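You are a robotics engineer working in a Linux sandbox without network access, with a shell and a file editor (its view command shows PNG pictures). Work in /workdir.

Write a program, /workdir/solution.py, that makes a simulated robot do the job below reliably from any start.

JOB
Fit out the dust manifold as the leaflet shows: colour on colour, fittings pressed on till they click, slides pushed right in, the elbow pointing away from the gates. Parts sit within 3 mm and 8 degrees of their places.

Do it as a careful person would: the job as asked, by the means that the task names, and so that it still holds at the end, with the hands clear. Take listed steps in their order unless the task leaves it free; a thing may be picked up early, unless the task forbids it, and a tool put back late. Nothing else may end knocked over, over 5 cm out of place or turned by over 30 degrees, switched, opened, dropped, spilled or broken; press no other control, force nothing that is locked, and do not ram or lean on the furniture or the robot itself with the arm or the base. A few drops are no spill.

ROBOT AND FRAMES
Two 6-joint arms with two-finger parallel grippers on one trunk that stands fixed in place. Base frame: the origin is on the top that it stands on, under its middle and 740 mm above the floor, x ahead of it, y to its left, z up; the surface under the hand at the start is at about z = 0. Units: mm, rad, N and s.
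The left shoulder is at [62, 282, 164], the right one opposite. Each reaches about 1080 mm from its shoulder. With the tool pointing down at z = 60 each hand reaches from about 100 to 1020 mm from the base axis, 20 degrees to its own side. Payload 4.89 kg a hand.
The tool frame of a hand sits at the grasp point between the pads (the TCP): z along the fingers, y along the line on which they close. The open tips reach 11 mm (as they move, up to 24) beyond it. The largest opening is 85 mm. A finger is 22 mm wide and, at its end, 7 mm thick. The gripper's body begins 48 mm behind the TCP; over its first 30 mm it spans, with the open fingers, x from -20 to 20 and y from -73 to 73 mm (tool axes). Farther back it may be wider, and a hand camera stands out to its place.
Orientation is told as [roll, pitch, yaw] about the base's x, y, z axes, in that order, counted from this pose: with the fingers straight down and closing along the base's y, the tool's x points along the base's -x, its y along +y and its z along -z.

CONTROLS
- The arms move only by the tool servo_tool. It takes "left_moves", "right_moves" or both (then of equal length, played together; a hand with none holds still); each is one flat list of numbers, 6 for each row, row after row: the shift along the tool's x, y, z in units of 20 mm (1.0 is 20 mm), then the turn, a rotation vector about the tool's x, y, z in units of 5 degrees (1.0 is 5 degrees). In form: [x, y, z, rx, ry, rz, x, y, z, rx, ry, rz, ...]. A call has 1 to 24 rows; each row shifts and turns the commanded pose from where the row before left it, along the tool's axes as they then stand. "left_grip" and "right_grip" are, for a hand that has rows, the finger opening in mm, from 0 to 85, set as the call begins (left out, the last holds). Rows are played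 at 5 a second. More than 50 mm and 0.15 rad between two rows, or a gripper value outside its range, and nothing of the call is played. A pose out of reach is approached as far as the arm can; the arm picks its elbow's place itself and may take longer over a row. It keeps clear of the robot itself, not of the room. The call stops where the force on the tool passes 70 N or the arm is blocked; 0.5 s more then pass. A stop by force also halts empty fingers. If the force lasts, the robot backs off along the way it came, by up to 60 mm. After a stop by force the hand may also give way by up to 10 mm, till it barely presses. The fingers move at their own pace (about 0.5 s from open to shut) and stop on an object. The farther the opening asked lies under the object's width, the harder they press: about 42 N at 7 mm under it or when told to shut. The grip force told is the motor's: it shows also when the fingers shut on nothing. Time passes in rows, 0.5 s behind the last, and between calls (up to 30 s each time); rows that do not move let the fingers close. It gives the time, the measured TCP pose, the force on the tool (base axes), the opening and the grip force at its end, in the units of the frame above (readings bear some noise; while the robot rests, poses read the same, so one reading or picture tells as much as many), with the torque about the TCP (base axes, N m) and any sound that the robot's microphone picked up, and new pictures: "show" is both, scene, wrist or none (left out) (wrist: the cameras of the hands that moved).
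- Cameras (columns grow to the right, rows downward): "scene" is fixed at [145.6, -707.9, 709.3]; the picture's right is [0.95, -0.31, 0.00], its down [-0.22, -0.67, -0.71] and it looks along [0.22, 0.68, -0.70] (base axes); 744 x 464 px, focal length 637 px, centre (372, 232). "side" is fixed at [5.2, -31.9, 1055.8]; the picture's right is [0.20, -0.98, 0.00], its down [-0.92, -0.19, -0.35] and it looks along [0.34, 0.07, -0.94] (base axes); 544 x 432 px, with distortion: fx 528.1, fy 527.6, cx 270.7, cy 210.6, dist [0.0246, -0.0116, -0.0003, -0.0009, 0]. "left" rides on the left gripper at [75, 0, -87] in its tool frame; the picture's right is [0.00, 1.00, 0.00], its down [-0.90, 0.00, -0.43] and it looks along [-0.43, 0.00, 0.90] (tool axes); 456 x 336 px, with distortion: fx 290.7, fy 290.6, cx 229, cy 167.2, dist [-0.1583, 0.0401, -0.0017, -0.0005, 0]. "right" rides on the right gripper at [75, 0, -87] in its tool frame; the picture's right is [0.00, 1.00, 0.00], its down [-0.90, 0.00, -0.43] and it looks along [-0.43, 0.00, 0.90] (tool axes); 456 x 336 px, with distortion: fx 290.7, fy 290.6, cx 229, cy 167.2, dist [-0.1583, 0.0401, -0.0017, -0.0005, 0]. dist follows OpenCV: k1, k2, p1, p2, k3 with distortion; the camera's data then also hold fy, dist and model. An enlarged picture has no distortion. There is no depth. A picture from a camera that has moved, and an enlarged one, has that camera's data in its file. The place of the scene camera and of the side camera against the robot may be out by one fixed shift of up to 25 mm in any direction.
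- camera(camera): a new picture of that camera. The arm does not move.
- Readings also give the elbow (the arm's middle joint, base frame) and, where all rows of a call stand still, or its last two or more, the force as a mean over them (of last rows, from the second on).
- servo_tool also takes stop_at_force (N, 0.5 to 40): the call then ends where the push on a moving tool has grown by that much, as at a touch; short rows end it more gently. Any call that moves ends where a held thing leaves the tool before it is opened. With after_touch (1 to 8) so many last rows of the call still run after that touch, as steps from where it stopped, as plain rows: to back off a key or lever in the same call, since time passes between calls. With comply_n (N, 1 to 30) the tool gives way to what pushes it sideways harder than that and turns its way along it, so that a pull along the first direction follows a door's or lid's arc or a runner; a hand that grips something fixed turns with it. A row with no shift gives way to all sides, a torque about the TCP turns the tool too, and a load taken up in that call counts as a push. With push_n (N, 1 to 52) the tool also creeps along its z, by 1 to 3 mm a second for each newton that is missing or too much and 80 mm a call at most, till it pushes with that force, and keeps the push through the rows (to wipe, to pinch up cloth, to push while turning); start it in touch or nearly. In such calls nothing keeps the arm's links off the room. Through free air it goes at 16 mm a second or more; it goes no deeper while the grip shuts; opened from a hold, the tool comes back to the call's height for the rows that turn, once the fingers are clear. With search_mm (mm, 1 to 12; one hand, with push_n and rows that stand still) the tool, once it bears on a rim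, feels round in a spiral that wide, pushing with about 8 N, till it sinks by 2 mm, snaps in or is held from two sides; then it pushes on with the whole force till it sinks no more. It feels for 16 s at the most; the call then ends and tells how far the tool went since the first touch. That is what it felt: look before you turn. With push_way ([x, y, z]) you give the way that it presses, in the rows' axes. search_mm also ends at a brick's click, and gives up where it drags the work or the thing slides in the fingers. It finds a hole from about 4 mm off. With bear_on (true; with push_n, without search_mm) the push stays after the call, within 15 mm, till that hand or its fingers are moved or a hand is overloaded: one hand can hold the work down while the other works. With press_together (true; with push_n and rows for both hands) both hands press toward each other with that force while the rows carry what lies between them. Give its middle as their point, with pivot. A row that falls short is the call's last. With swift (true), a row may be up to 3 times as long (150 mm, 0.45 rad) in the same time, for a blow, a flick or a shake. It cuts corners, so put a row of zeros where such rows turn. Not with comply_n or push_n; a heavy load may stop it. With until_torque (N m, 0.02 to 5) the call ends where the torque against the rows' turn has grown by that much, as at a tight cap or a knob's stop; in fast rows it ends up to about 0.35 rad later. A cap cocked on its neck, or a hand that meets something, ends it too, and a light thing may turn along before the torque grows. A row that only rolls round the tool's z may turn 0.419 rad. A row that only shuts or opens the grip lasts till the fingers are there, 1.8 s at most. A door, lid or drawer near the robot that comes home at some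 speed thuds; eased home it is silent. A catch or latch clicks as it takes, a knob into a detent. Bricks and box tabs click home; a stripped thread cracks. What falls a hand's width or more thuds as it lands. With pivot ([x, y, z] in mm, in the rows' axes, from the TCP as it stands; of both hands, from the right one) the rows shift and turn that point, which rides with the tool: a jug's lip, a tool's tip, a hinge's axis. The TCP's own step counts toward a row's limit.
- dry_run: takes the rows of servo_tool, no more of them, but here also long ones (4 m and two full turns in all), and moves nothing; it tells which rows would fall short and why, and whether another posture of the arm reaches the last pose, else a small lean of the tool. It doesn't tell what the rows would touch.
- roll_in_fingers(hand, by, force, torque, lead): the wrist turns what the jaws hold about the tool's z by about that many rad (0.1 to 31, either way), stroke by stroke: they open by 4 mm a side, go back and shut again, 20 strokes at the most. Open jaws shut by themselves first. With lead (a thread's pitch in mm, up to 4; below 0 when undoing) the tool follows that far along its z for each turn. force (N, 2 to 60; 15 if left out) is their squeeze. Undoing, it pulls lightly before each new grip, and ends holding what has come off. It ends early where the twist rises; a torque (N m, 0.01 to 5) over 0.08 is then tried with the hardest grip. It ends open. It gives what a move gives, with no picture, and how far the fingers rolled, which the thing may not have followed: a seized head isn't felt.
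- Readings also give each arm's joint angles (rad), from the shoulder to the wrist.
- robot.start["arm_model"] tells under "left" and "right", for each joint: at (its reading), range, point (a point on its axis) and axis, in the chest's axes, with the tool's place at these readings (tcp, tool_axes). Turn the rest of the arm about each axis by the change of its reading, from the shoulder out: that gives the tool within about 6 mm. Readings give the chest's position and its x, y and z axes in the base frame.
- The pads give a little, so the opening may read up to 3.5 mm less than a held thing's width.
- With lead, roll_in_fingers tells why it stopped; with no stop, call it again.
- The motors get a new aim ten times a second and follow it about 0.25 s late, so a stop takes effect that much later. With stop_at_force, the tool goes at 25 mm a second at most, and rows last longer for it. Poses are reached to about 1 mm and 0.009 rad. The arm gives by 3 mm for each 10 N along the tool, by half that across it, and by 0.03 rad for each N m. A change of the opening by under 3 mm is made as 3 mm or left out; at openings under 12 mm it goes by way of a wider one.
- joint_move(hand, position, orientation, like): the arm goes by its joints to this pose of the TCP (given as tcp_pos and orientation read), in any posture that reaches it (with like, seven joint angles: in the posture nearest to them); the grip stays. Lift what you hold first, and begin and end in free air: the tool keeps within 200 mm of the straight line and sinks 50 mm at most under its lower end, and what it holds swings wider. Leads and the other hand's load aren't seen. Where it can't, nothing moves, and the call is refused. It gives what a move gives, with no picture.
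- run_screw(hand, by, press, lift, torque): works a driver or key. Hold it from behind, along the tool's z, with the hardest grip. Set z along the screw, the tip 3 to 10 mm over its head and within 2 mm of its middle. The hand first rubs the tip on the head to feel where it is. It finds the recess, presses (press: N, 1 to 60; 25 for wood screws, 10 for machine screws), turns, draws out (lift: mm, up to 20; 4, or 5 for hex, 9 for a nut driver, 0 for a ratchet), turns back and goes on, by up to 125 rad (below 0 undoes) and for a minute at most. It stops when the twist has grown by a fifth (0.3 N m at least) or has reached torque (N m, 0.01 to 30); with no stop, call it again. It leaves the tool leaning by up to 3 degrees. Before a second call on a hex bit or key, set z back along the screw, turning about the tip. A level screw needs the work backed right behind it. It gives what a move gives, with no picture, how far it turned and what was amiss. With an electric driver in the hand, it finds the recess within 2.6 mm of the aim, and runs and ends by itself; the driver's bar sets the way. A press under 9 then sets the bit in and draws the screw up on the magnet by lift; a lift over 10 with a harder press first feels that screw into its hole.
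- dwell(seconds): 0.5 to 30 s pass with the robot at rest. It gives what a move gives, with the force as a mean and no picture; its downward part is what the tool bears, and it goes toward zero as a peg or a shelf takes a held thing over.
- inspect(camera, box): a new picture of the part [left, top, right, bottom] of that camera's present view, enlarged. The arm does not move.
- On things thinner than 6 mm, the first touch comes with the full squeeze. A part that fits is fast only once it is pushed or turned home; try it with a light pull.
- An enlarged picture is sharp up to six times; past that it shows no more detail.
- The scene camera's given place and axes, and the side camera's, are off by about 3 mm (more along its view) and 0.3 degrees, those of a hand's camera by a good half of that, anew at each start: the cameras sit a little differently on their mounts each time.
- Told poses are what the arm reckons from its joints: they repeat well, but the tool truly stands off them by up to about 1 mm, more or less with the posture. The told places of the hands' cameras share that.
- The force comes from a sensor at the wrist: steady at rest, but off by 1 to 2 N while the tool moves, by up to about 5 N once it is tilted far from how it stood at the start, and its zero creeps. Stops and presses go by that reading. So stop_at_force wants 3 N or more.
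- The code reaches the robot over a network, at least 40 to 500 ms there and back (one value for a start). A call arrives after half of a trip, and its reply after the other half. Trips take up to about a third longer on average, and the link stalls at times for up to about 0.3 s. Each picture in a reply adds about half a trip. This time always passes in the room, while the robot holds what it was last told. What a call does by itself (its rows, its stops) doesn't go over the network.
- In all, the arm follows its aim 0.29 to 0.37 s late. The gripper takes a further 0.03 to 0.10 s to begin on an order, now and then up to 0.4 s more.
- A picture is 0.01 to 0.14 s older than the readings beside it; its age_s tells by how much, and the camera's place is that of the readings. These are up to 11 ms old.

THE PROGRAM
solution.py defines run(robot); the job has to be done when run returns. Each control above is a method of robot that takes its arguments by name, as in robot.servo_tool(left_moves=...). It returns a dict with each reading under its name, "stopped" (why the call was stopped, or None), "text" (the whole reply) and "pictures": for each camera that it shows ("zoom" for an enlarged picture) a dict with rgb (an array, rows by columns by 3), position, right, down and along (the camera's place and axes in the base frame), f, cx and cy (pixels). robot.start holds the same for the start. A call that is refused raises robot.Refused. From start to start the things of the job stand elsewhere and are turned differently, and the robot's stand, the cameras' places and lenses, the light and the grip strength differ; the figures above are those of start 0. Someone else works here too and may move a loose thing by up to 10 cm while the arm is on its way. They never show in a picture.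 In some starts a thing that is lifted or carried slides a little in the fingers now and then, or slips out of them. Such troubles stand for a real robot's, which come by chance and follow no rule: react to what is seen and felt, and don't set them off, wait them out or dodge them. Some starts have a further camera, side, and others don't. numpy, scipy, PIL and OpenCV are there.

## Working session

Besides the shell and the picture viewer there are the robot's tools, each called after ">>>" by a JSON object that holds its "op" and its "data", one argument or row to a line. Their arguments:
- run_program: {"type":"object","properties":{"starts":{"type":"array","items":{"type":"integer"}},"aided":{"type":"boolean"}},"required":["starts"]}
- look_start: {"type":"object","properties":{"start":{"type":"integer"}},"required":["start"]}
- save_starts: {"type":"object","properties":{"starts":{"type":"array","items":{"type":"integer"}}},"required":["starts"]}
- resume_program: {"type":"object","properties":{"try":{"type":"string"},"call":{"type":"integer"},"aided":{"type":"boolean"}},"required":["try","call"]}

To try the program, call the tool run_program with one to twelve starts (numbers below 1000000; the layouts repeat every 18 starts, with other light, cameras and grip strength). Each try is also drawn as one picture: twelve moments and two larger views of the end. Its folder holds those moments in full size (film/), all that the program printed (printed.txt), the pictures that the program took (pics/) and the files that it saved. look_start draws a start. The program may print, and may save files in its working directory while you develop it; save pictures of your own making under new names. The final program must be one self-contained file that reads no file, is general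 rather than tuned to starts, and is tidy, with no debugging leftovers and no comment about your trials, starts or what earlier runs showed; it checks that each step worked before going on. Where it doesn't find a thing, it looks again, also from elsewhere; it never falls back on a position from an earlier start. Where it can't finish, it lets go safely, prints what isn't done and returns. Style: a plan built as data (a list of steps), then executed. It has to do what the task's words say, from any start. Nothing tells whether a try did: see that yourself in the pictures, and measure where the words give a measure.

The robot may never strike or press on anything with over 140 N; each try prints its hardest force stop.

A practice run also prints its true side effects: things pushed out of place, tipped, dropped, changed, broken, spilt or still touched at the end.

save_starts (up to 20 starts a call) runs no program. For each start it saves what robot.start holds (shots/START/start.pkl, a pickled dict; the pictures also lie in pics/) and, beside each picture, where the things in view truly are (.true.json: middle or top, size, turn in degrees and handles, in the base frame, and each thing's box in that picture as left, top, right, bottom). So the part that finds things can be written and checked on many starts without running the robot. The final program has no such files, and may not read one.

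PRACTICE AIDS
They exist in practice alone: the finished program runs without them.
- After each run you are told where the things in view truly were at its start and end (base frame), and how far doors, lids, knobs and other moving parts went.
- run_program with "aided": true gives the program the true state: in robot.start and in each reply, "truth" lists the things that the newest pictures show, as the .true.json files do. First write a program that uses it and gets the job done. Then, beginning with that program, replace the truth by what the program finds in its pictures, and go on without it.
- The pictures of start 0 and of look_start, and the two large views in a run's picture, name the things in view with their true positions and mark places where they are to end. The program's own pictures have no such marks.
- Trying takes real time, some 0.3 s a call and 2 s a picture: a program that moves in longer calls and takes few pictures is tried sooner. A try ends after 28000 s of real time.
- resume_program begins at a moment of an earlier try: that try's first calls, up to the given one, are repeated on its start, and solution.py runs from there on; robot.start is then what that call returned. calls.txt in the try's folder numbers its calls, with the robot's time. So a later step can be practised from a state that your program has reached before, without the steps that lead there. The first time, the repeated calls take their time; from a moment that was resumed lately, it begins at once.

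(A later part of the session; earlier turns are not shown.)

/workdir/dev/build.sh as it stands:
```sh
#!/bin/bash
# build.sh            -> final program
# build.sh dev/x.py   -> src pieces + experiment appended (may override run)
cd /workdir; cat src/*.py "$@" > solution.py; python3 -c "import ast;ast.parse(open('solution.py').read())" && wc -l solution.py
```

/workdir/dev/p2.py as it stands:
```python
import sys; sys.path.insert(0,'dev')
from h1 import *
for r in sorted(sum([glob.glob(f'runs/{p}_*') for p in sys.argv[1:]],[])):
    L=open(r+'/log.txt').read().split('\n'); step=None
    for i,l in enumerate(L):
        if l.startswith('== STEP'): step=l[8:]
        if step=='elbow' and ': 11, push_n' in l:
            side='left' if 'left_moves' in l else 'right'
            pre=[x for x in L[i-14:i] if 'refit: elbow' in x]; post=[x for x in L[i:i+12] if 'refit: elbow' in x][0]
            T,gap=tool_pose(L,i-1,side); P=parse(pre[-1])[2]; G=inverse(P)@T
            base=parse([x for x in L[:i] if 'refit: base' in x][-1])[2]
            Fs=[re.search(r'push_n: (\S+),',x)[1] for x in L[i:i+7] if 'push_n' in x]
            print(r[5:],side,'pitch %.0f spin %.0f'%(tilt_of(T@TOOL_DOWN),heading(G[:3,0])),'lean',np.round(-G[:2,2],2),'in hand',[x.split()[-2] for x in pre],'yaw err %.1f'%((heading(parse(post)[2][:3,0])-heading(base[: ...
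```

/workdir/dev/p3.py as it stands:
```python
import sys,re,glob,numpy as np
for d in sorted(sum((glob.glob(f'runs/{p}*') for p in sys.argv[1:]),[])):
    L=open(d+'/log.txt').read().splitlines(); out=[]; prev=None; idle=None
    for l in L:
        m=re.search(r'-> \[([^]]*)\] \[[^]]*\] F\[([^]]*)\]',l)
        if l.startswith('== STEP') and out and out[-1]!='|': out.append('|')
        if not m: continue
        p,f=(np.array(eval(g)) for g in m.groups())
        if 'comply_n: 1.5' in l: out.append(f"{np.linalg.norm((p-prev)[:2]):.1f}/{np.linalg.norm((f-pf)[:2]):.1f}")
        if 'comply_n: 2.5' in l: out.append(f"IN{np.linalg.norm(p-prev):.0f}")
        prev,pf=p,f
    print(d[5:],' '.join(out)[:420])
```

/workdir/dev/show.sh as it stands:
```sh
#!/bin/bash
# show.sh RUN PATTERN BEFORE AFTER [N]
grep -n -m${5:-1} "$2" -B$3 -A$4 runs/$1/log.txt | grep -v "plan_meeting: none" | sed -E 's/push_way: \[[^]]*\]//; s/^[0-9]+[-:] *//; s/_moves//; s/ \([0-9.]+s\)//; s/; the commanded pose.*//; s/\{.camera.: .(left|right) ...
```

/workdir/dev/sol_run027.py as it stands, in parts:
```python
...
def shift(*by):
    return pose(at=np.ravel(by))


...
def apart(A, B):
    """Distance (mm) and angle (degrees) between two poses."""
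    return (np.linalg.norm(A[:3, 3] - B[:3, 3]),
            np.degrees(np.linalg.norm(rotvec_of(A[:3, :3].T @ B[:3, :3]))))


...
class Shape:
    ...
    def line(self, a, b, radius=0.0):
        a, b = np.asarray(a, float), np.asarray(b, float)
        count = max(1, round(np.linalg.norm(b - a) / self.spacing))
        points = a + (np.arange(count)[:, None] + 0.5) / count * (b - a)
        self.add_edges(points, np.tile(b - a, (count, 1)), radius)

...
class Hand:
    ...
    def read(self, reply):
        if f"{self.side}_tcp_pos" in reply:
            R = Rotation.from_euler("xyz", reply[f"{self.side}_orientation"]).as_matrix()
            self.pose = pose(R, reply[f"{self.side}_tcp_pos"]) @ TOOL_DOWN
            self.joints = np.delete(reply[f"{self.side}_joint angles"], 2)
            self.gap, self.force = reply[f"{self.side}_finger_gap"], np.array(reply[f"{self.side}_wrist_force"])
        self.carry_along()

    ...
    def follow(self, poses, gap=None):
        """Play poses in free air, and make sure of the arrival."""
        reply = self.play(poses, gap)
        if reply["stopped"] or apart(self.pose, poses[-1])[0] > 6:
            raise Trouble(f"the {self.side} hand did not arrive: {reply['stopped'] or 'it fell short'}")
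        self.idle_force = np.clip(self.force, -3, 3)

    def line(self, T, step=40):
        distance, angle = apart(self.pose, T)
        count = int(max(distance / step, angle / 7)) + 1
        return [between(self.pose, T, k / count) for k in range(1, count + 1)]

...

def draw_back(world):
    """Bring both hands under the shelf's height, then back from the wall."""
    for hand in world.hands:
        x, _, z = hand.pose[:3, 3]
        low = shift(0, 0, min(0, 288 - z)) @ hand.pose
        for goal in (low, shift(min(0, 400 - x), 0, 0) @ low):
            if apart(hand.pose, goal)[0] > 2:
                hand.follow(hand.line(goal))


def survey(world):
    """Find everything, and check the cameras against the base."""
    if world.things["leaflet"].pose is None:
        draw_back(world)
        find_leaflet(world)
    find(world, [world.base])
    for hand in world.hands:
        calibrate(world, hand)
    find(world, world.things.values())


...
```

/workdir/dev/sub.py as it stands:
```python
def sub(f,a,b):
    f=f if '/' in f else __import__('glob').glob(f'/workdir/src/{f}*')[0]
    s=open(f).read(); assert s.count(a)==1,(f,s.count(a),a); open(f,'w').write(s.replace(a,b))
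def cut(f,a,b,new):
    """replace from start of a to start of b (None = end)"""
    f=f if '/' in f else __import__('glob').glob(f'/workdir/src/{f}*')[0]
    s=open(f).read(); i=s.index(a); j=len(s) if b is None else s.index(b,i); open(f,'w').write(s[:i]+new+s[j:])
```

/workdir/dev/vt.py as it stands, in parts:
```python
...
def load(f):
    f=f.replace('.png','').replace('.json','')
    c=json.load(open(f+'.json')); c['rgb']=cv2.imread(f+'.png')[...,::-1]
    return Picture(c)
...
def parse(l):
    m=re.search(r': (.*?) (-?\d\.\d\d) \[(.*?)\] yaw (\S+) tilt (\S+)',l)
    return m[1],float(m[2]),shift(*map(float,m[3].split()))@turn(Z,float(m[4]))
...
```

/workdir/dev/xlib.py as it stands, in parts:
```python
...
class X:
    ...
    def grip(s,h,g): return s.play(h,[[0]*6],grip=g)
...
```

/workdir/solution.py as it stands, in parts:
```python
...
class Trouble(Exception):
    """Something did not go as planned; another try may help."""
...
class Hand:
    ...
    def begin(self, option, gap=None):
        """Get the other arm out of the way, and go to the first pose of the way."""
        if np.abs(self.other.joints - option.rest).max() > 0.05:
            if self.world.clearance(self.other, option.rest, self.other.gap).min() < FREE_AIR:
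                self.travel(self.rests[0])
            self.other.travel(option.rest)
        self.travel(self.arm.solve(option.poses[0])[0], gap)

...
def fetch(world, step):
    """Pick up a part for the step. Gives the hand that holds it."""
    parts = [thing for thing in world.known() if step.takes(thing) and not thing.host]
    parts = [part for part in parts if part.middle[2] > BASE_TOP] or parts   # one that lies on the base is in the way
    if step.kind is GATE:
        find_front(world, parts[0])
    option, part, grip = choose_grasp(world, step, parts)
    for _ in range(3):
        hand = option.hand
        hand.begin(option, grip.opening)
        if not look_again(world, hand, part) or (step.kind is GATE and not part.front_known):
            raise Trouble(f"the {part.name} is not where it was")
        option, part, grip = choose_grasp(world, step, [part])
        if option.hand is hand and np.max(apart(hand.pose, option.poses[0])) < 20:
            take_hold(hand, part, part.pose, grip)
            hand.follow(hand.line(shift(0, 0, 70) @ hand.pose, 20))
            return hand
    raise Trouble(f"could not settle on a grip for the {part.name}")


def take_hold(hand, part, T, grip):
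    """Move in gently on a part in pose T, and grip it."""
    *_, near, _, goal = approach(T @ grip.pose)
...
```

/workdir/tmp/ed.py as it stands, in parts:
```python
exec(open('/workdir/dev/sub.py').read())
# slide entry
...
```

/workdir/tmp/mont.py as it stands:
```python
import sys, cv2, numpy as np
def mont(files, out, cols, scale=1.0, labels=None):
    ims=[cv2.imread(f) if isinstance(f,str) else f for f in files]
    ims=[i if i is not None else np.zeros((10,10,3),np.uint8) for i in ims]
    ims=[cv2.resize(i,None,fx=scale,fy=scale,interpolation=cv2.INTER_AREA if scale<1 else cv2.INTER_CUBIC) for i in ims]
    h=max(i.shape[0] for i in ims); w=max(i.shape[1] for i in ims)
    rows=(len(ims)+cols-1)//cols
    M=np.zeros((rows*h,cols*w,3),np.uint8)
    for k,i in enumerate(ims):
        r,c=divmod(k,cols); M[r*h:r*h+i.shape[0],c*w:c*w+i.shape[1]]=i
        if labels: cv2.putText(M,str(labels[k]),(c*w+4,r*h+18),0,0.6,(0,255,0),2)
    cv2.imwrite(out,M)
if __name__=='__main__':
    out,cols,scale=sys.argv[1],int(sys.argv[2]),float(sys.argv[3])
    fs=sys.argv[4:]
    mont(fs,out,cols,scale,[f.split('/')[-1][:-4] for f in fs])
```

```bash
cd /workdir && python3 - <<'E'
import pickle,glob,json,numpy as np
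for d in sorted(glob.glob('shots/*'),key=lambda d:int(d.split('/')[1])):
    s=pickle.load(open(d+'/start.pkl','rb')); lf=None
    for f in glob.glob(d+'/pics/*.true.json'):
        t=json.load(open(f)); t=t if isinstance(t,list) else t.get('things',t)
        for e in t:
            if 'leaflet' in str(e.get('name','')): lf=e.get('middle')
    print(d,s['left_tcp_pos'],s['left_orientation'],s['right_tcp_pos'],s['right_orientation'],lf, list(s['pictures']))
E
python3 tmp/mont.py tmp/m.png 2 1 runs/027_start50/pics/000_scene.png runs/027_start50/pics/000_side.png runs/027_start50/pics/000_right.png runs/027_start50/pics/000_left.png; for d in runs/01[79]* runs/023* runs/027*; do echo $d $(head -4 $d/log.txt | grep -o "\(left\|right\)_moves: [0-9]*} -> \[[^]]*\]" | tr -d '\n'); done | cut -c1-200 | head -5
```

```text
shots/0 [529.7, 294.3, 291.2] [0.0, -0.002, 0.002] [375.6, -99.4, 301.7] [0.0, 0.0, 0.0] None ['scene', 'right', 'left', 'side']
shots/1 [502.1, 249.0, 289.2] [-0.004, 0.0, -0.004] [439.0, -180.3, 245.8] [0.0, 0.0, 0.0] None ['scene', 'right', 'left', 'side']
shots/2 [456.3, 129.8, 245.7] [0.0, 0.002, 0.0] [511.8, -229.6, 246.2] [0.0, -0.002, 0.0] None ['scene', 'right', 'left', 'side']
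shots/3 [544.6, 135.0, 245.8] [0.0, 0.0, 0.0] [597.8, -453.1, 300.3] [0.002, -0.002, -0.002] None ['scene', 'right', 'left', 'side']
shots/4 [368.8, 121.5, 339.8] [0.0, 0.0, 0.0] [548.7, -311.4, 364.5] [0.0, -0.002, 0.001] None ['scene', 'right', 'left', 'side']
shots/5 [451.5, 147.2, 289.8] [0.0, -0.002, 0.0] [359.8, -146.7, 334.1] [0.003, 0.0, 0.0] None ['scene', 'right', 'left', 'side']
shots/6 [518.9, 212.3, 245.6] [0.0, 0.0, 0.0] [440.4, -177.7, 246.0] [0.0, 0.0, 0.0] None ['scene', 'right', 'left', 'side']
shots/7 [572.9, 301.4, 305.6] [0.0, 0.0, 0.0] [369.2, -120.4, 287.6] [0.0, 0.0, 0.0] None ['scene', 'right', 'left', 'side']
shots/8 [523.3, 201.1, 245.5] [0.0, 0.0, 0.0] [522.8, -288.9, 367.1] [0.0, 0.0, 0.002] None ['scene', 'right', 'left', 'side']
shots/9 [373.8, 105.2, 284.7] [0.0, 0.002, 0.002] [556.9, -378.2, 294.6] [-0.003, -0.002, 0.002] None ['scene', 'right', 'left', 'side']
shots/10 [480.9, 288.9, 283.6] [0.0, 0.0, 0.0] [443.6, -170.2, 245.5] [0.0, -0.002, 0.0] None ['scene', 'right', 'left', 'side']
shots/11 [556.3, 330.4, 345.0] [0.0, 0.0, 0.001] [377.6, -91.6, 350.9] [0.0, 0.0, 0.0] None ['scene', 'right', 'left', 'side']
shots/12 [539.0, 279.4, 374.3] [0.0, 0.0, 0.0] [538.4, -158.4, 246.3] [0.0, 0.001, 0.0] None ['scene', 'right', 'left', 'side']
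shots/13 [547.4, 120.7, 244.8] [0.0, 0.002, 0.002] [330.4, -203.9, 334.3] [0.0, 0.0, 0.002] None ['scene', 'right', 'left', 'side']
shots/14 [560.4, 26.0, 245.8] [0.0, 0.0, 0.0] [556.0, -441.1, 293.8] [0.0, 0.0, 0.0] None ['scene', 'right', 'left', 'side']
shots/15 [461.8, 110.4, 244.9] [-0.002, 0.0, -0.002] [470.8, -305.6, 276.9] [0.0, 0.0, -0.001] None ['scene', 'right', 'left', 'side']
shots/16 [640.5, 319.3, 331.9] [0.0, 0.0, 0.0] [361.0, -143.5, 325.0] [0.003, 0.002, 0.0] None ['scene', 'right', 'left', 'side']
shots/17 [382.0, 68.4, 299.4] [0.0, 0.0, 0.0] [412.3, -234.8, 282.7] [0.0, 0.0, 0.0] None ['scene', 'right', 'left', 'side']
shots/47 [541.2, 290.4, 325.4] [0.0, -0.002, -0.002] [596.4, -251.4, 330.2] [0.0, 0.0, 0.0] None ['scene', 'right', 'left', 'side']
shots/50 [474.2, 18.2, 276.8] [-0.002, 0.0, -0.002] [629.2, -467.9, 363.4] [-0.001, 0.0, 0.0] None ['scene', 'right', 'left', 'side']
shots/61 [553.7, 321.7, 289.0] [0.0, 0.0, 0.0] [377.3, -92.1, 288.9] [0.0, -0.002, 0.002] None ['scene', 'right', 'left', 'side']
runs/017_start18 left_moves: 3} -> [466.0, 311.6, 287.4]left_moves: 2} -> [399.8, 310.8, 288.2]right_moves: 1} -> [373.1, -107.0, 288.5]left_moves: 8} -> [381.5, 646.4, 260.1]
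runs/017_start20 left_moves: 2} -> [399.4, 134.5, 246.3]right_moves: 1} -> [357.6, -151.2, 288.1]left_moves: 14} -> [381.4, 646.4, 259.5]right_moves: 6} -> [350.4, -20.3, 319.0]
runs/017_start21 left_moves: 2} -> [400.0, 105.3, 269.9]right_moves: 2} -> [624.4, -337.5, 287.8]right_moves: 6} -> [399.3, -337.8, 287.4]right_moves: 9} -> [381.5, -646.4, 261.2]
runs/017_start23 left_moves: 2} -> [376.6, 95.6, 288.4]right_moves: 3} -> [623.6, -357.5, 287.8]right_moves: 6} -> [399.5, -357.4, 288.0]right_moves: 8} -> [381.4, -646.0, 259.3]
runs/017_start24 right_moves: 1} -> [474.9, -297.8, 287.9]right_moves: 2} -> [399.6, -297.4, 288.1]right_moves: 9} -> [381.7, -646.3, 259.7]left_moves: 6} -> [349.5, -21.0, 318.7]
```

View /workdir/tmp/m.png

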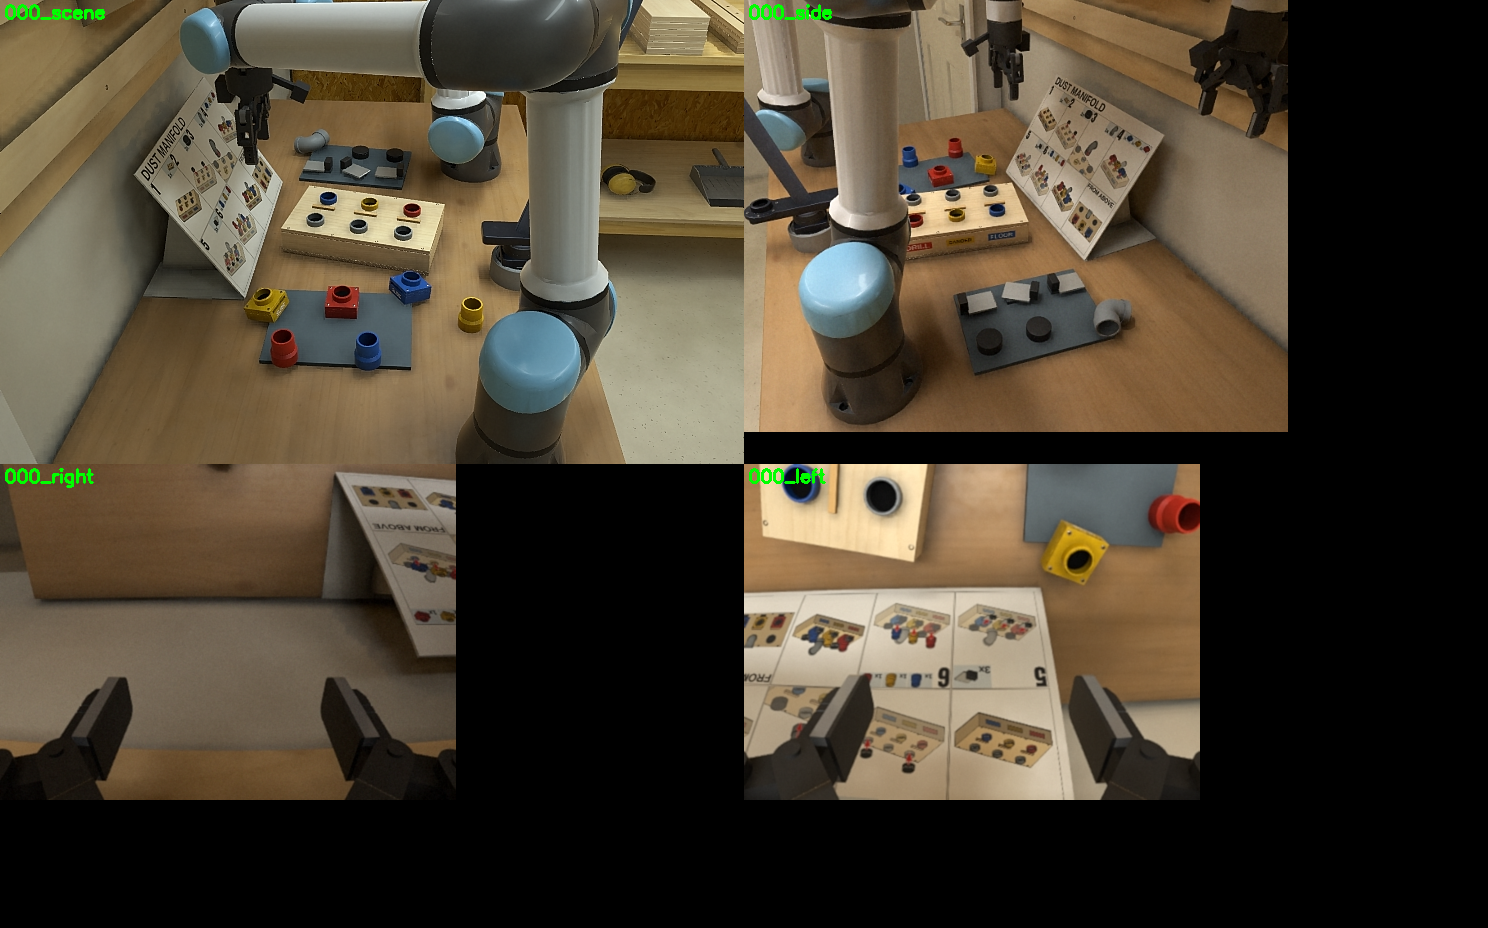

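```bash
cd /workdir && python3 - <<'E'
exec(open('/workdir/dev/sub.py').read())
cut('90','def draw_back(','def survey(','''def draw_back(world):
    """Take both hands a little off the wall, down under the shelf's height, and then right back."""
    for hand in world.hands:
        start = hand.pose
        back, down = max(0, start[0, 3] - 400), max(0, start[2, 3] - 288)
        for by in ((min(back, 30), 0, 0), (min(back, 30), 0, down), (back, 0, down)):
            goal = shift(np.negative(by)) @ start
            if apart(hand.pose, goal)[0] > 3:
                hand.follow(hand.line(goal))


''')
E
W=170 dev/show.sh 027_start65 "STEP right cap" 0 62 | grep -v "plan_meeting" | sed -E 's/\] \[[-0-9., ]*\] F/] F/' | head -70;  W=170 dev/show.sh 027_start65 "cannot make out" 14 12 | sed -E 's/\] \[[-0-9., ]*\] F/] F/'; W=170 dev/show.sh 027_start37 "has moved in" 14 14 | sed -E 's/\] \[[-0-9., ]*\] F/] F/'
```

```text
== STEP right cap
> choose_grasp: cap 2 right pitch 15 w 44 cost 1393 [ 0. 5.4 29.1] yaw 90.0 tilt 165.0
#59 t110.4 {right: 11} -> [284.2, -282.7, 98.6] F[0.3, 0.0, -0.5] gap 56.9 
#60 pic30 inspect right 
> recognise: cap 2 0.61 [ 287.3 -304.8 8.2] yaw 0.2 tilt 0.3
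> refit: cap 2 0.68 [ 287.3 -304.9 8.1] yaw 0.6 tilt 0.3 moved [0.3 1.7 0.4] 1.4deg
> choose_grasp: cap 2 right pitch 0 w 44 cost 621 [ 0. 0. 27.] yaw 75.0 tilt 180.0
#61 t113.0 {right: 3} -> [286.8, -304.3, 100.4] F[0.1, 0.5, -0.5] gap 56.9 
#62 pic31 inspect right 
> recognise: cap 2 0.75 [ 287.6 -304.3 8.8] yaw -3.2 tilt 1.2
> refit: cap 2 0.75 [ 287.6 -304.3 8.8] yaw 0.1 tilt 1.2 moved [0.3 0.5 0.6] 1.2deg
> choose_grasp: cap 2 right pitch 15 w 44 cost 947 [ 0. 5.4 29.1] yaw 90.0 tilt 165.0
#63 t115.3 {right: 3} -> [285.9, -283.0, 100.6] F[0.2, 0.6, -0.5] gap 56.9 
#64 pic32 inspect right 
> recognise: cap 2 0.69 [ 287.5 -304.7 8.2] yaw 1.4 tilt 0.3
> refit: cap 2 0.72 [ 287.4 -304.7 8.2] yaw 1.6 tilt 0.3 moved [-0.2 -0.4 -0.6] 1.0deg
> choose_grasp: cap 2 right pitch 0 w 44 cost 603 [ 0. 0. 27.] yaw 75.0 tilt 180.0
right cap: could not settle on a grip for the cap 2
#65 t118.4 {seconds: 1.5} -> [285.7, -283.2, 100.4] F[0.0, 0.8, -0.6] gap 56.9 
#66 t121.6 {right: 6, stop_at_force: 15} -> [284.0, -268.3, 158.8] F[0.5, 0.6, -0.9] gap 56.9 
== STEP right cap
> choose_grasp: cap 2 right pitch 0 w 44 cost 638 [ 0. 0. 27.] yaw 75.0 tilt 180.0
#67 t123.4 {right: 3} -> [287.3, -304.8, 99.7] F[1.1, -0.2, 0.2] gap 56.9 
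#68 pic33 inspect right 
> recognise: cap 2 0.75 [ 287.6 -304.4 9. ] yaw -3.0 tilt 1.1
> refit: cap 2 0.75 [ 287.6 -304.4 8.9] yaw 1.2 tilt 1.1 moved [0.1 0.3 0.7] 1.0deg
> choose_grasp: cap 2 right pitch 15 w 44 cost 947 [ 0. 5.4 29.1] yaw 90.0 tilt 165.0
#69 t125.7 {right: 3} -> [285.9, -282.4, 101.2] F[0.3, 0.2, -0.6] gap 56.9 
#70 pic34 inspect right 
> recognise: cap 2 0.70 [ 287.4 -304.4 8.3] yaw -0.1 tilt 0.3
> refit: cap 2 0.72 [ 287.3 -304.5 8.3] yaw 1.8 tilt 0.3 moved [-0.2 -0.1 -0.7] 1.1deg
> choose_grasp: cap 2 right pitch 0 w 44 cost 600 [ 0. 0. 27.] yaw 75.0 tilt 180.0
#71 t128.1 {right: 3} -> [286.9, -304.8, 100.4] F[0.0, 0.5, -0.3] gap 56.9 
#72 pic35 inspect right 
> recognise: cap 2 0.76 [ 287.6 -304.3 8.9] yaw -4.6 tilt 1.2
> refit: cap 2 0.76 [ 287.6 -304.3 8.8] yaw 0.2 tilt 1.2 moved [0.3 0.1 0.5] 1.1deg
> choose_grasp: cap 2 right pitch 15 w 44 cost 948 [ 0. 5.4 29.1] yaw 90.0 tilt 165.0
right cap: could not settle on a grip for the cap 2
#73 t131.1 {seconds: 1.5} -> [286.8, -304.9, 100.4] F[-0.1, 0.6, 0.0] gap 56.9 
#74 t134.3 {right: 5, stop_at_force: 15} -> [286.3, -304.9, 161.0] F[0.3, 0.1, -0.5] gap 56.9 
== STEP right cap
> choose_grasp: cap 2 right pitch 15 w 44 cost 985 [ 0. 5.4 29.1] yaw 90.0 tilt 165.0
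#75 t136.1 {right: 3} -> [286.0, -283.7, 100.8] F[0.0, 0.1, 0.1] gap 56.9 
#76 pic36 inspect right 
> recognise: cap 2 0.72 [ 287.3 -304.8 8.3] yaw -0.1 tilt 0.3
> refit: cap 2 0.72 [ 287.3 -304.9 8.2] yaw 0.2 tilt 0.3 moved [-0.3 -0.6 -0.7] 1.3deg
> choose_grasp: cap 2 right pitch 0 w 44 cost 598 [ 0. 0. 27.] yaw 75.0 tilt 180.0
#77 t138.4 {right: 3} -> [286.6, -304.6, 100.5] F[0.4, 0.9, 0.0] gap 56.9 
#78 pic37 inspect right 
> recognise: cap 2 0.76 [ 287.7 -304.3 8.9] yaw 2.4 tilt 1.1
> refit: cap 2 0.75 [ 287.7 -304.3 8.8] yaw -0.2 tilt 1.1 moved [0.4 0.4 0.5] 1.2deg
> choose_grasp: cap 2 right pitch 15 w 44 cost 950 [ 0. 5.4 29.1] yaw 90.0 tilt 165.0
#79 t140.7 {right: 3} -> [287.2, -282.9, 100.5] F[0.6, -0.3, -0.4] gap 56.9 
#80 pic38 inspect right 
> recognise: cap 2 0.69 [ 287.3 -304.5 8.1] yaw 0.6 tilt 0.3
> refit: cap 2 0.73 [ 287.3 -304.6 8. ] yaw -2.9 tilt 0.4 moved [-0.4 -0.2 -0.8] 1.0deg
> choose_grasp: cap 2 right pitch 15 w 44 cost 746 [ 0. 5.4 29.1] yaw 90.0 tilt 165.0
#81 t142.8 {right: 2, right_grip: 57.0} -> [288.3, -289.5, 76.7] F[0.6, 1.2, -0.6] gap 56.9 
#82 t145.2 {right: 5, stop_at_force: 7} -> [287.8, -298.9, 37.1] F[0.8, 0.9, -0.6] gap 56.9 
#83 t147.0 {right: 1, right_grip: 0.0} -> [287.6, -298.8, 37.1] F[0.4, 0.6, -0.5] gap 43.9 
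#84 t148.7 {right: 4} -> [287.6, -299.4, 106.8] F[-0.1, 0.3, -1.5] gap 43.9 
#85 pic39 inspect right 
> refit: cap 2 0.71 [ 288.3 -304.8 78.4] yaw -4.2 tilt 1.2 moved [0.2 0.3 0.7] 1.3deg
#192 t320.1 {left: 4, stop_at_force: 7} -> [341.4, 297.2, 37.9] F[-0.2, -0.1, 0.7] gap 69.5 
#193 t322.0 {left: 1, left_grip: 0.0} -> [341.5, 297.1, 37.8] F[-0.1, 0.4, 0.4] gap 56.2 
#194 t323.6 {left: 4} -> [340.9, 297.0, 107.5] F[0.1, 0.2, -0.5] gap 56.2 
#195 pic78 inspect left 
> refit: red gate 0.70 [340.7 296.4 77.9] yaw -179.2 tilt 0.3 moved [ 0.2 -0.8 -0.4] 0.3deg
#196 t328.0 {left: 14} -> [380.6, 100.4, 178.6] F[0.0, 0.1, -0.7] gap 56.2 
#197 pic79 camera left 
> refit: base 0.72 [401.3 14.4 -0.7] yaw -74.3 tilt 0.0 moved [-0.4 -0. 0.1] 0.0deg
#198 pic80 inspect left 
> refit: red gate 0.71 [381.7 101.6 148.9] yaw -74.5 tilt 0.5 moved [-0. 0. -0.1] 0.1deg
#199 t330.0 {left: 2} -> [341.3, 90.7, 178.8] F[0.8, 0.5, -0.2] gap 56.2 
#200 t331.6 {left: 4} -> [341.8, 90.7, 116.5] F[-0.2, 0.6, 0.6] gap 56.2 
#201 pic81 inspect left 
> refit: red gate 0.40 [346.8 90.4 83.4] yaw -77.1 tilt 7.5 moved [ 3.9 -1. -3.2] 7.7deg
red gate: cannot make out the red gate in the fingers
#202 t334.5 {seconds: 1.5} -> [383.4, -646.1, 262.4] F[0.4, 0.4, -0.1] gap 56.5 
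#203 t337.8 {left: 5, stop_at_force: 15} -> [341.0, 90.8, 176.0] F[0.0, 0.1, -1.1] gap 56.2 
== STEP red gate
#204 pic82 inspect left 
> refit: red gate 0.72 [342.2 91.4 139.7] yaw -74.5 tilt 0.3 moved [ 0. -0.1 -6.8] 0.4deg
#205 t339.4 {left: 1} -> [379.8, 101.3, 185.3] F[-0.2, 0.1, -0.2] gap 56.2 
#206 pic83 camera left 
> refit: base 0.73 [401.6 14.2 -0.3] yaw -74.3 tilt 0.0 moved [ 0.4 -0.2 0.4] 0.0deg
#207 pic84 inspect left 
> refit: red gate 0.70 [380.7 101.8 149.1] yaw -74.0 tilt 0.5 moved [-0.1 0. 0.1] 0.1deg
#208 t341.8 {left: 2} -> [341.8, 91.1, 186.2] F[1.0, -0.1, -0.2] gap 56.2 
#209 t343.4 {left: 4} -> [341.5, 89.5, 123.7] F[0.0, 0.2, 0.0] gap 56.2 
> recognise: slide 3 0.83 [ 340.2 -259.2 16.9] yaw -97.1 tilt 0.2
> refit: slide 3 0.84 [ 340.2 -259.2 16.9] yaw -97.1 tilt 0.2 moved [-0.2 -2.9 0.6] 0.5deg
> choose_grasp: slide 3 left pitch 15 w 28 cost 736 [ -0. -16.4 31.1] yaw 90.0 tilt 165.0
#260 t409.2 {left: 2, left_grip: 41.0} -> [314.2, -255.4, 86.2] F[-1.0, -1.6, 1.1] gap 40.8 
#261 t411.6 {left: 4, stop_at_force: 7} -> [323.5, -257.8, 48.5] F[-0.9, -0.6, 1.4] gap 40.8 
#262 t412.8 {left: 1, left_grip: 0.0} -> [323.4, -257.8, 48.7] F[-1.1, -0.8, 2.5] gap 28.1 
#263 t414.4 {left: 4} -> [323.4, -256.9, 117.7] F[-0.9, -0.7, -1.2] gap 28.1 
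#264 pic82 inspect left 
> refit: slide 3 0.82 [ 340.5 -260.9 86.3] yaw -96.7 tilt 0.7 moved [ 0.1 -1. -0.4] 0.9deg
#265 t416.4 {left: 5} -> [144.1, -204.6, 196.5] F[-0.3, -0.6, 0.5] gap 28.1 
#266 pic83 inspect left 
> refit: blue gate 0.75 [ 230. -109. 61.3] yaw -86.3 tilt 0.0 moved [0.3 0.4 0.6] 0.3deg
#267 pic84 inspect left 
> refit: slide 3 0.76 [ 161.2 -206.4 164.1] yaw -86.8 tilt 2.5 moved [-0.4 -0. -0.3] 2.6deg
blue gate's slide: the slide 3 has moved in the fingers
#268 t419.0 {seconds: 1.5} -> [-166.4, -741.9, 259.9] F[0.5, -0.3, -0.3] gap 57.2 
== STEP blue gate's slide
#269 pic85 inspect left 
> refit: slide 3 0.76 [ 161.3 -206.5 163.9] yaw -86.7 tilt 2.4 moved [ 0. -0.1 -0.1] 0.1deg
#270 t422.8 {left: 8} -> [444.7, -305.8, 144.9] F[-0.6, -0.1, 0.2] gap 28.1 
#271 t424.1 {left: 3} -> [443.7, -308.3, 93.4] F[-0.9, -0.5, 0.1] gap 28.1 
#272 t428.5 {left: 18, stop_at_force: 4} -> [444.0, -307.5, 31.7] F[-0.2, -0.5, 1.4] gap 28.1 ["stopped in row 18 (left hand): touch
#273 t429.7 {left: 1, left_grip: 41.1} -> [444.0, -307.5, 31.6] F[-0.9, -0.1, 1.3] gap 40.8 
#274 t431.3 {left: 4} -> [427.8, -317.4, 93.6] F[-0.7, 0.2, -0.8] gap 40.8 
blue gate's slide: the part has to be gripped anew
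#275 t433.4 {seconds: 1.5} -> [-166.4, -741.9, 259.9] F[0.8, -0.1, -0.3] gap 57.2 
#276 t436.6 {left: 6, stop_at_force: 15} -> [412.4, -326.1, 150.5] F[-0.3, 0.1, -0.5] gap 40.8 
== STEP blue gate's slide
```

```bash
cd /workdir && python3 - <<'E'
exec(open('/workdir/dev/sub.py').read())
sub('80','''        if option.hand is hand and np.max(apart(hand.pose, option.poses[0])) < 20:
            take_hold(hand, part, part.pose, grip)
            hand.follow(hand.line(shift(0, 0, 70) @ hand.pose, 20))
            return hand
    raise Trouble(f"could not settle on a grip for the {part.name}")
''','''        if option.hand is hand and np.max(apart(hand.pose, option.poses[0])) < 20:
            break
    else:
        hand = option.hand
        hand.begin(option, grip.opening)
    take_hold(hand, part, part.pose, grip)
    hand.follow(hand.line(shift(0, 0, 70) @ hand.pose, 20))
    return hand
''')
E
grep -l "blocked\|stops so far\|REFUSED\|Traceback" runs/02[3-7]*/log.txt; grep -h "heard" runs/02[37]*/log.txt | grep -o "heard: [a-z ,]*" | sort | uniq -c; python3 dev/p3.py 027; python3 dev/p2.py 027 | tail -15; dev/build.sh; awk 'length>120{print FILENAME": "FNR": "length}' src/*.py; python3 - <<'E'
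import ast,re,collections
s=open('/workdir/solution.py').read(); t=ast.parse(s)
names=set()
for n in ast.walk(t):
    if isinstance(n,(ast.FunctionDef,ast.ClassDef)): names.add(n.name)
    if isinstance(n,ast.Name) and isinstance(n.ctx,ast.Store): names.add(n.id)
    if isinstance(n,ast.Attribute) and isinstance(n.ctx,ast.Store): names.add(n.attr)
    if isinstance(n,ast.arg): names.add(n.arg)
    if isinstance(n,ast.alias): names.add(n.asname or n.name)
print([n for n in names if len(re.findall(r'\b'+n+r'\b',s))<2])
for f in ast.walk(t):
    if isinstance(f,ast.FunctionDef):
        loads={n.id for n in ast.walk(f) if isinstance(n,ast.Name) and isinstance(n.ctx,ast.Load)}
        st={n.id for n in ast.walk(f) if isinstance(n,ast.Name) and isinstance(n.ctx,ast.Store)}|{a.arg for a in f.args.args}
        u=st-loads-{'_','self'}
        if u: print(f.name,u)
E
```

```text
runs/027_start50/log.txt
      4 heard: pop
      1 heard: pop, 
    169 heard: snap
      1 heard: snap, stopped in row 
      9 heard: snap, stops so far
027_start36 7.7/0.9 7.7/0.9 IN36 | 9.9/0.9 6.9/0.6 IN35 | 6.5/0.6 6.4/0.6 IN38 |
027_start37 8.8/0.4 10.8/1.2 IN33 | 8.2/0.6 8.3/0.5 IN36 | 7.6/1.0 9.4/0.6 IN34 |
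027_start39 12.6/1.9 IN40 | 5.3/6.5 4.3/4.5 3.1/4.8 4.4/5.0 3.9/4.1 4.4/7.5 15.2/0.3 IN13 | 18.6/2.4 IN34 |
027_start40 16.1/0.5 IN36 | 13.2/0.1 IN37 | 18.2/0.1 IN35 |
027_start41 12.7/0.4 IN39 | 12.4/1.8 IN39 | 14.7/0.4 IN37 |
027_start42 14.2/0.7 IN36 | 10.6/0.4 8.7/0.2 IN33 | 8.6/0.6 7.5/0.2 IN37 |
027_start44 12.1/0.3 IN40 | 8.4/1.3 7.0/0.4 IN35 | 12.3/0.2 IN40 |
027_start45 15.2/2.0 IN37 | 7.3/1.0 6.9/0.8 IN38 | 7.1/0.8 6.0/0.1 IN39 |
027_start46 10.2/1.4 10.9/0.7 IN32 | 12.2/0.6 IN39 | 10.4/0.4 IN41 |
027_start50 8.3/0.5 8.4/0.3 IN34 | 7.5/1.3 7.2/0.4 IN37 | 15.7/0.8 IN38 |
027_start65 15.1/0.6 IN37 | 15.7/0.4 IN37 | 14.1/1.5 IN38 |
027_start79 15.0/1.3 IN37 | 13.8/1.3 IN38 | 10.9/1.8 IN41 |
027_start36 left pitch 2 spin -91 lean [-0.   -0.03] in hand ['2.2deg', '0.9deg', '0.4deg'] yaw err -0.8 21.8
027_start37 left pitch 1 spin -107 lean [-0.01 -0.01] in hand ['1.3deg', '2.8deg', '2.6deg'] yaw err -0.7 16.5
027_start39 left pitch 2 spin -90 lean [ 0.   -0.03] in hand ['0.6deg', '1.1deg', '0.2deg'] yaw err -0.2 21.0
027_start40 left pitch 1 spin -92 lean [-0.01 -0.02] in hand ['0.5deg', '1.0deg', '1.8deg'] yaw err -0.7 22.2
027_start41 left pitch 16 spin -61 lean [ 0.17 -0.21] in hand ['3.0deg', '0.5deg', '0.6deg'] yaw err -0.6 21.9
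027_start42 left pitch 0 spin -103 lean [-0.    0.01] in hand ['1.1deg', '3.4deg', '0.4deg'] yaw err 0.3 22.5
027_start44 left pitch 2 spin -75 lean [ 0.02 -0.02] in hand ['2.6deg', '2.2deg', '0.3deg'] yaw err 0.7 23.4
027_start45 right pitch 3 spin -89 lean [-0.01 -0.04] in hand ['0.6deg', '2.3deg', '0.7deg'] yaw err 0.4 23.1
027_start46 left pitch 0 spin -91 lean [ 0.01 -0.01] in hand ['0.4deg', '1.0deg', '1.1deg'] yaw err -0.3 23.1
027_start50 left pitch 2 spin -107 lean [-0.03 -0.02] in hand ['2.6deg', '1.6deg', '1.7deg'] yaw err -1.1 21.4
027_start65 left pitch 30 spin -123 lean [-0.27 -0.42] in hand ['5.6deg', '1.5deg', '4.3deg'] yaw err 7.5 22.9
027_start65 left pitch 3 spin -105 lean [-0.01 -0.06] in hand ['4.3deg', '1.3deg', '0.8deg'] yaw err -0.8 16.7
027_start79 left pitch 3 spin -89 lean [ 0.01 -0.06] in hand ['3.4deg', '1.3deg', '0.2deg'] yaw err 0.2 21.8
1985 solution.py
src/70_hand.py: 27: 121
src/70_hand.py: 151: 121
src/75_find.py: 74: 121
src/75_find.py: 176: 131
src/80_fetch.py: 135: 123
src/90_job.py: 24: 122
['run', 'heading']
```

```bash
cd /workdir && grep -n "heard: pop" runs/02[37]*/log.txt | sed -E 's/push_way: \[[^]]*\]//' | cut -c1-260; W=170 dev/show.sh 027_start39 "15.2\|comply_n: 2.5" 3 8 2 | tail -16 | sed -E 's/\] \[[-0-9., ]*\] F/] F/'; grep -c "press_home" runs/02[37]*/log.txt | tr '\n' ' '
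```

```text
runs/023_start48/log.txt:293:   #153 t302.6 {right_moves: 4} -> [280.7, 69.3, 160.9] [-0.005, 0.004, 1.906] F[-0.6, 0.0, -0.4] gap 43.9 [heard: pop]
runs/023_start49/log.txt:243:   #142 t264.0 {left_moves: 4} -> [377.3, -87.0, 161.4] [0.0, -0.014, 0.007] F[-1.0, -0.4, -0.7] gap 44.0 [heard: pop]
runs/027_start39/log.txt:448:   #272 t426.1 {left_moves: 9, comply_n: 2.5, stop_at_force: 6} -> [226.1, -64.1, 112.4] [-0.002, 0.257, 3.089] F[0.9, 0.2, -0.6] gap 28.0 [heard: pop, "stopped in row 6 (left hand): the force on the tool changed by as much as was 
runs/027_start65/log.txt:321:   #167 t283.4 {left_moves: 1, left_grip: 0.0} -> [447.1, 26.9, 91.8] [0.004, -0.023, 0.164] F[-0.5, 0.1, 3.3] gap 43.6 [heard: pop]
runs/027_start65/log.txt:633:   #373 t611.3 {left_moves: 4, push_n: 2.1, } -> [344.1, 91.7, 111.5] [-0.005, -0.005, -2.902] F[0.2, -1.9, 1.2] gap 43.2 [heard: pop]
> refit: red gate 0.85 [305.7 23.6 62.5] yaw -92.1 tilt 0.0 moved [-0. 0.1 0.3] 0.0deg
> check_place: red gate proud False [0. 0. 0.]
== STEP yellow gate
--
> refit: blue gate 0.82 [214.7 154.4 9.4] yaw -93.3 tilt 0.2 moved [ 0.8 0.3 -1.1] 0.2deg
> choose_grasp: blue gate left pitch 0 w 56 cost 361 [ 0. 0. 28.2] yaw -90.0 tilt 180.0
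#183 t283.1 {left: 2, left_grip: 69.0} -> [214.8, 154.5, 78.3] F[-0.1, -0.5, -1.2] gap 69.6 
#184 t285.5 {left: 5, stop_at_force: 7} -> [215.2, 154.6, 37.2] F[0.4, -0.1, -1.1] gap 69.6 
#185 t287.3 {left: 1, left_grip: 0.0} -> [214.7, 155.1, 37.4] F[0.1, -0.1, -1.2] gap 56.0 
#186 t289.0 {left: 4} -> [214.7, 155.1, 107.6] F[0.2, -0.1, -1.4] gap 18.1 [stopped in row 4 (left hand): the held thing left the tool
blue gate: the blue gate slipped out of the fingers
#187 t291.1 {seconds: 1.5} -> [382.9, -645.9, 259.3] F[0.5, -0.1, 0.8] gap 56.8 
#188 t294.3 {left: 5, stop_at_force: 15} -> [214.2, 154.8, 167.7] F[0.4, 0.4, -1.2] gap 0.0 
== STEP blue gate
#189 t296.1 {left: 4} -> [244.6, 155.3, 295.4] F[0.2, -0.6, -1.2] gap 0.0 
#190 pic68 camera left 
runs/023_start28/log.txt:0 runs/023_start38/log.txt:1 runs/023_start47/log.txt:1 runs/023_start48/log.txt:0 runs/023_start49/log.txt:0 runs/023_start52/log.txt:2 runs/023_start53/log.txt:0 runs/023_start61/log.txt:0 runs/027_start36/log.txt:0 runs/027_start37/log.txt:2 runs/027_start39/log.txt:4 runs/027_start40/log.txt:0 runs/027_start41/log.txt:0 runs/027_start42/log.txt:2 runs/027_start44/log.txt:0 runs/027_start45/log.txt:0 runs/027_start46/log.txt:0 runs/027_start50/log.txt:1 runs/027_start65/log.txt:1 runs/027_start79/log.txt:0 
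```

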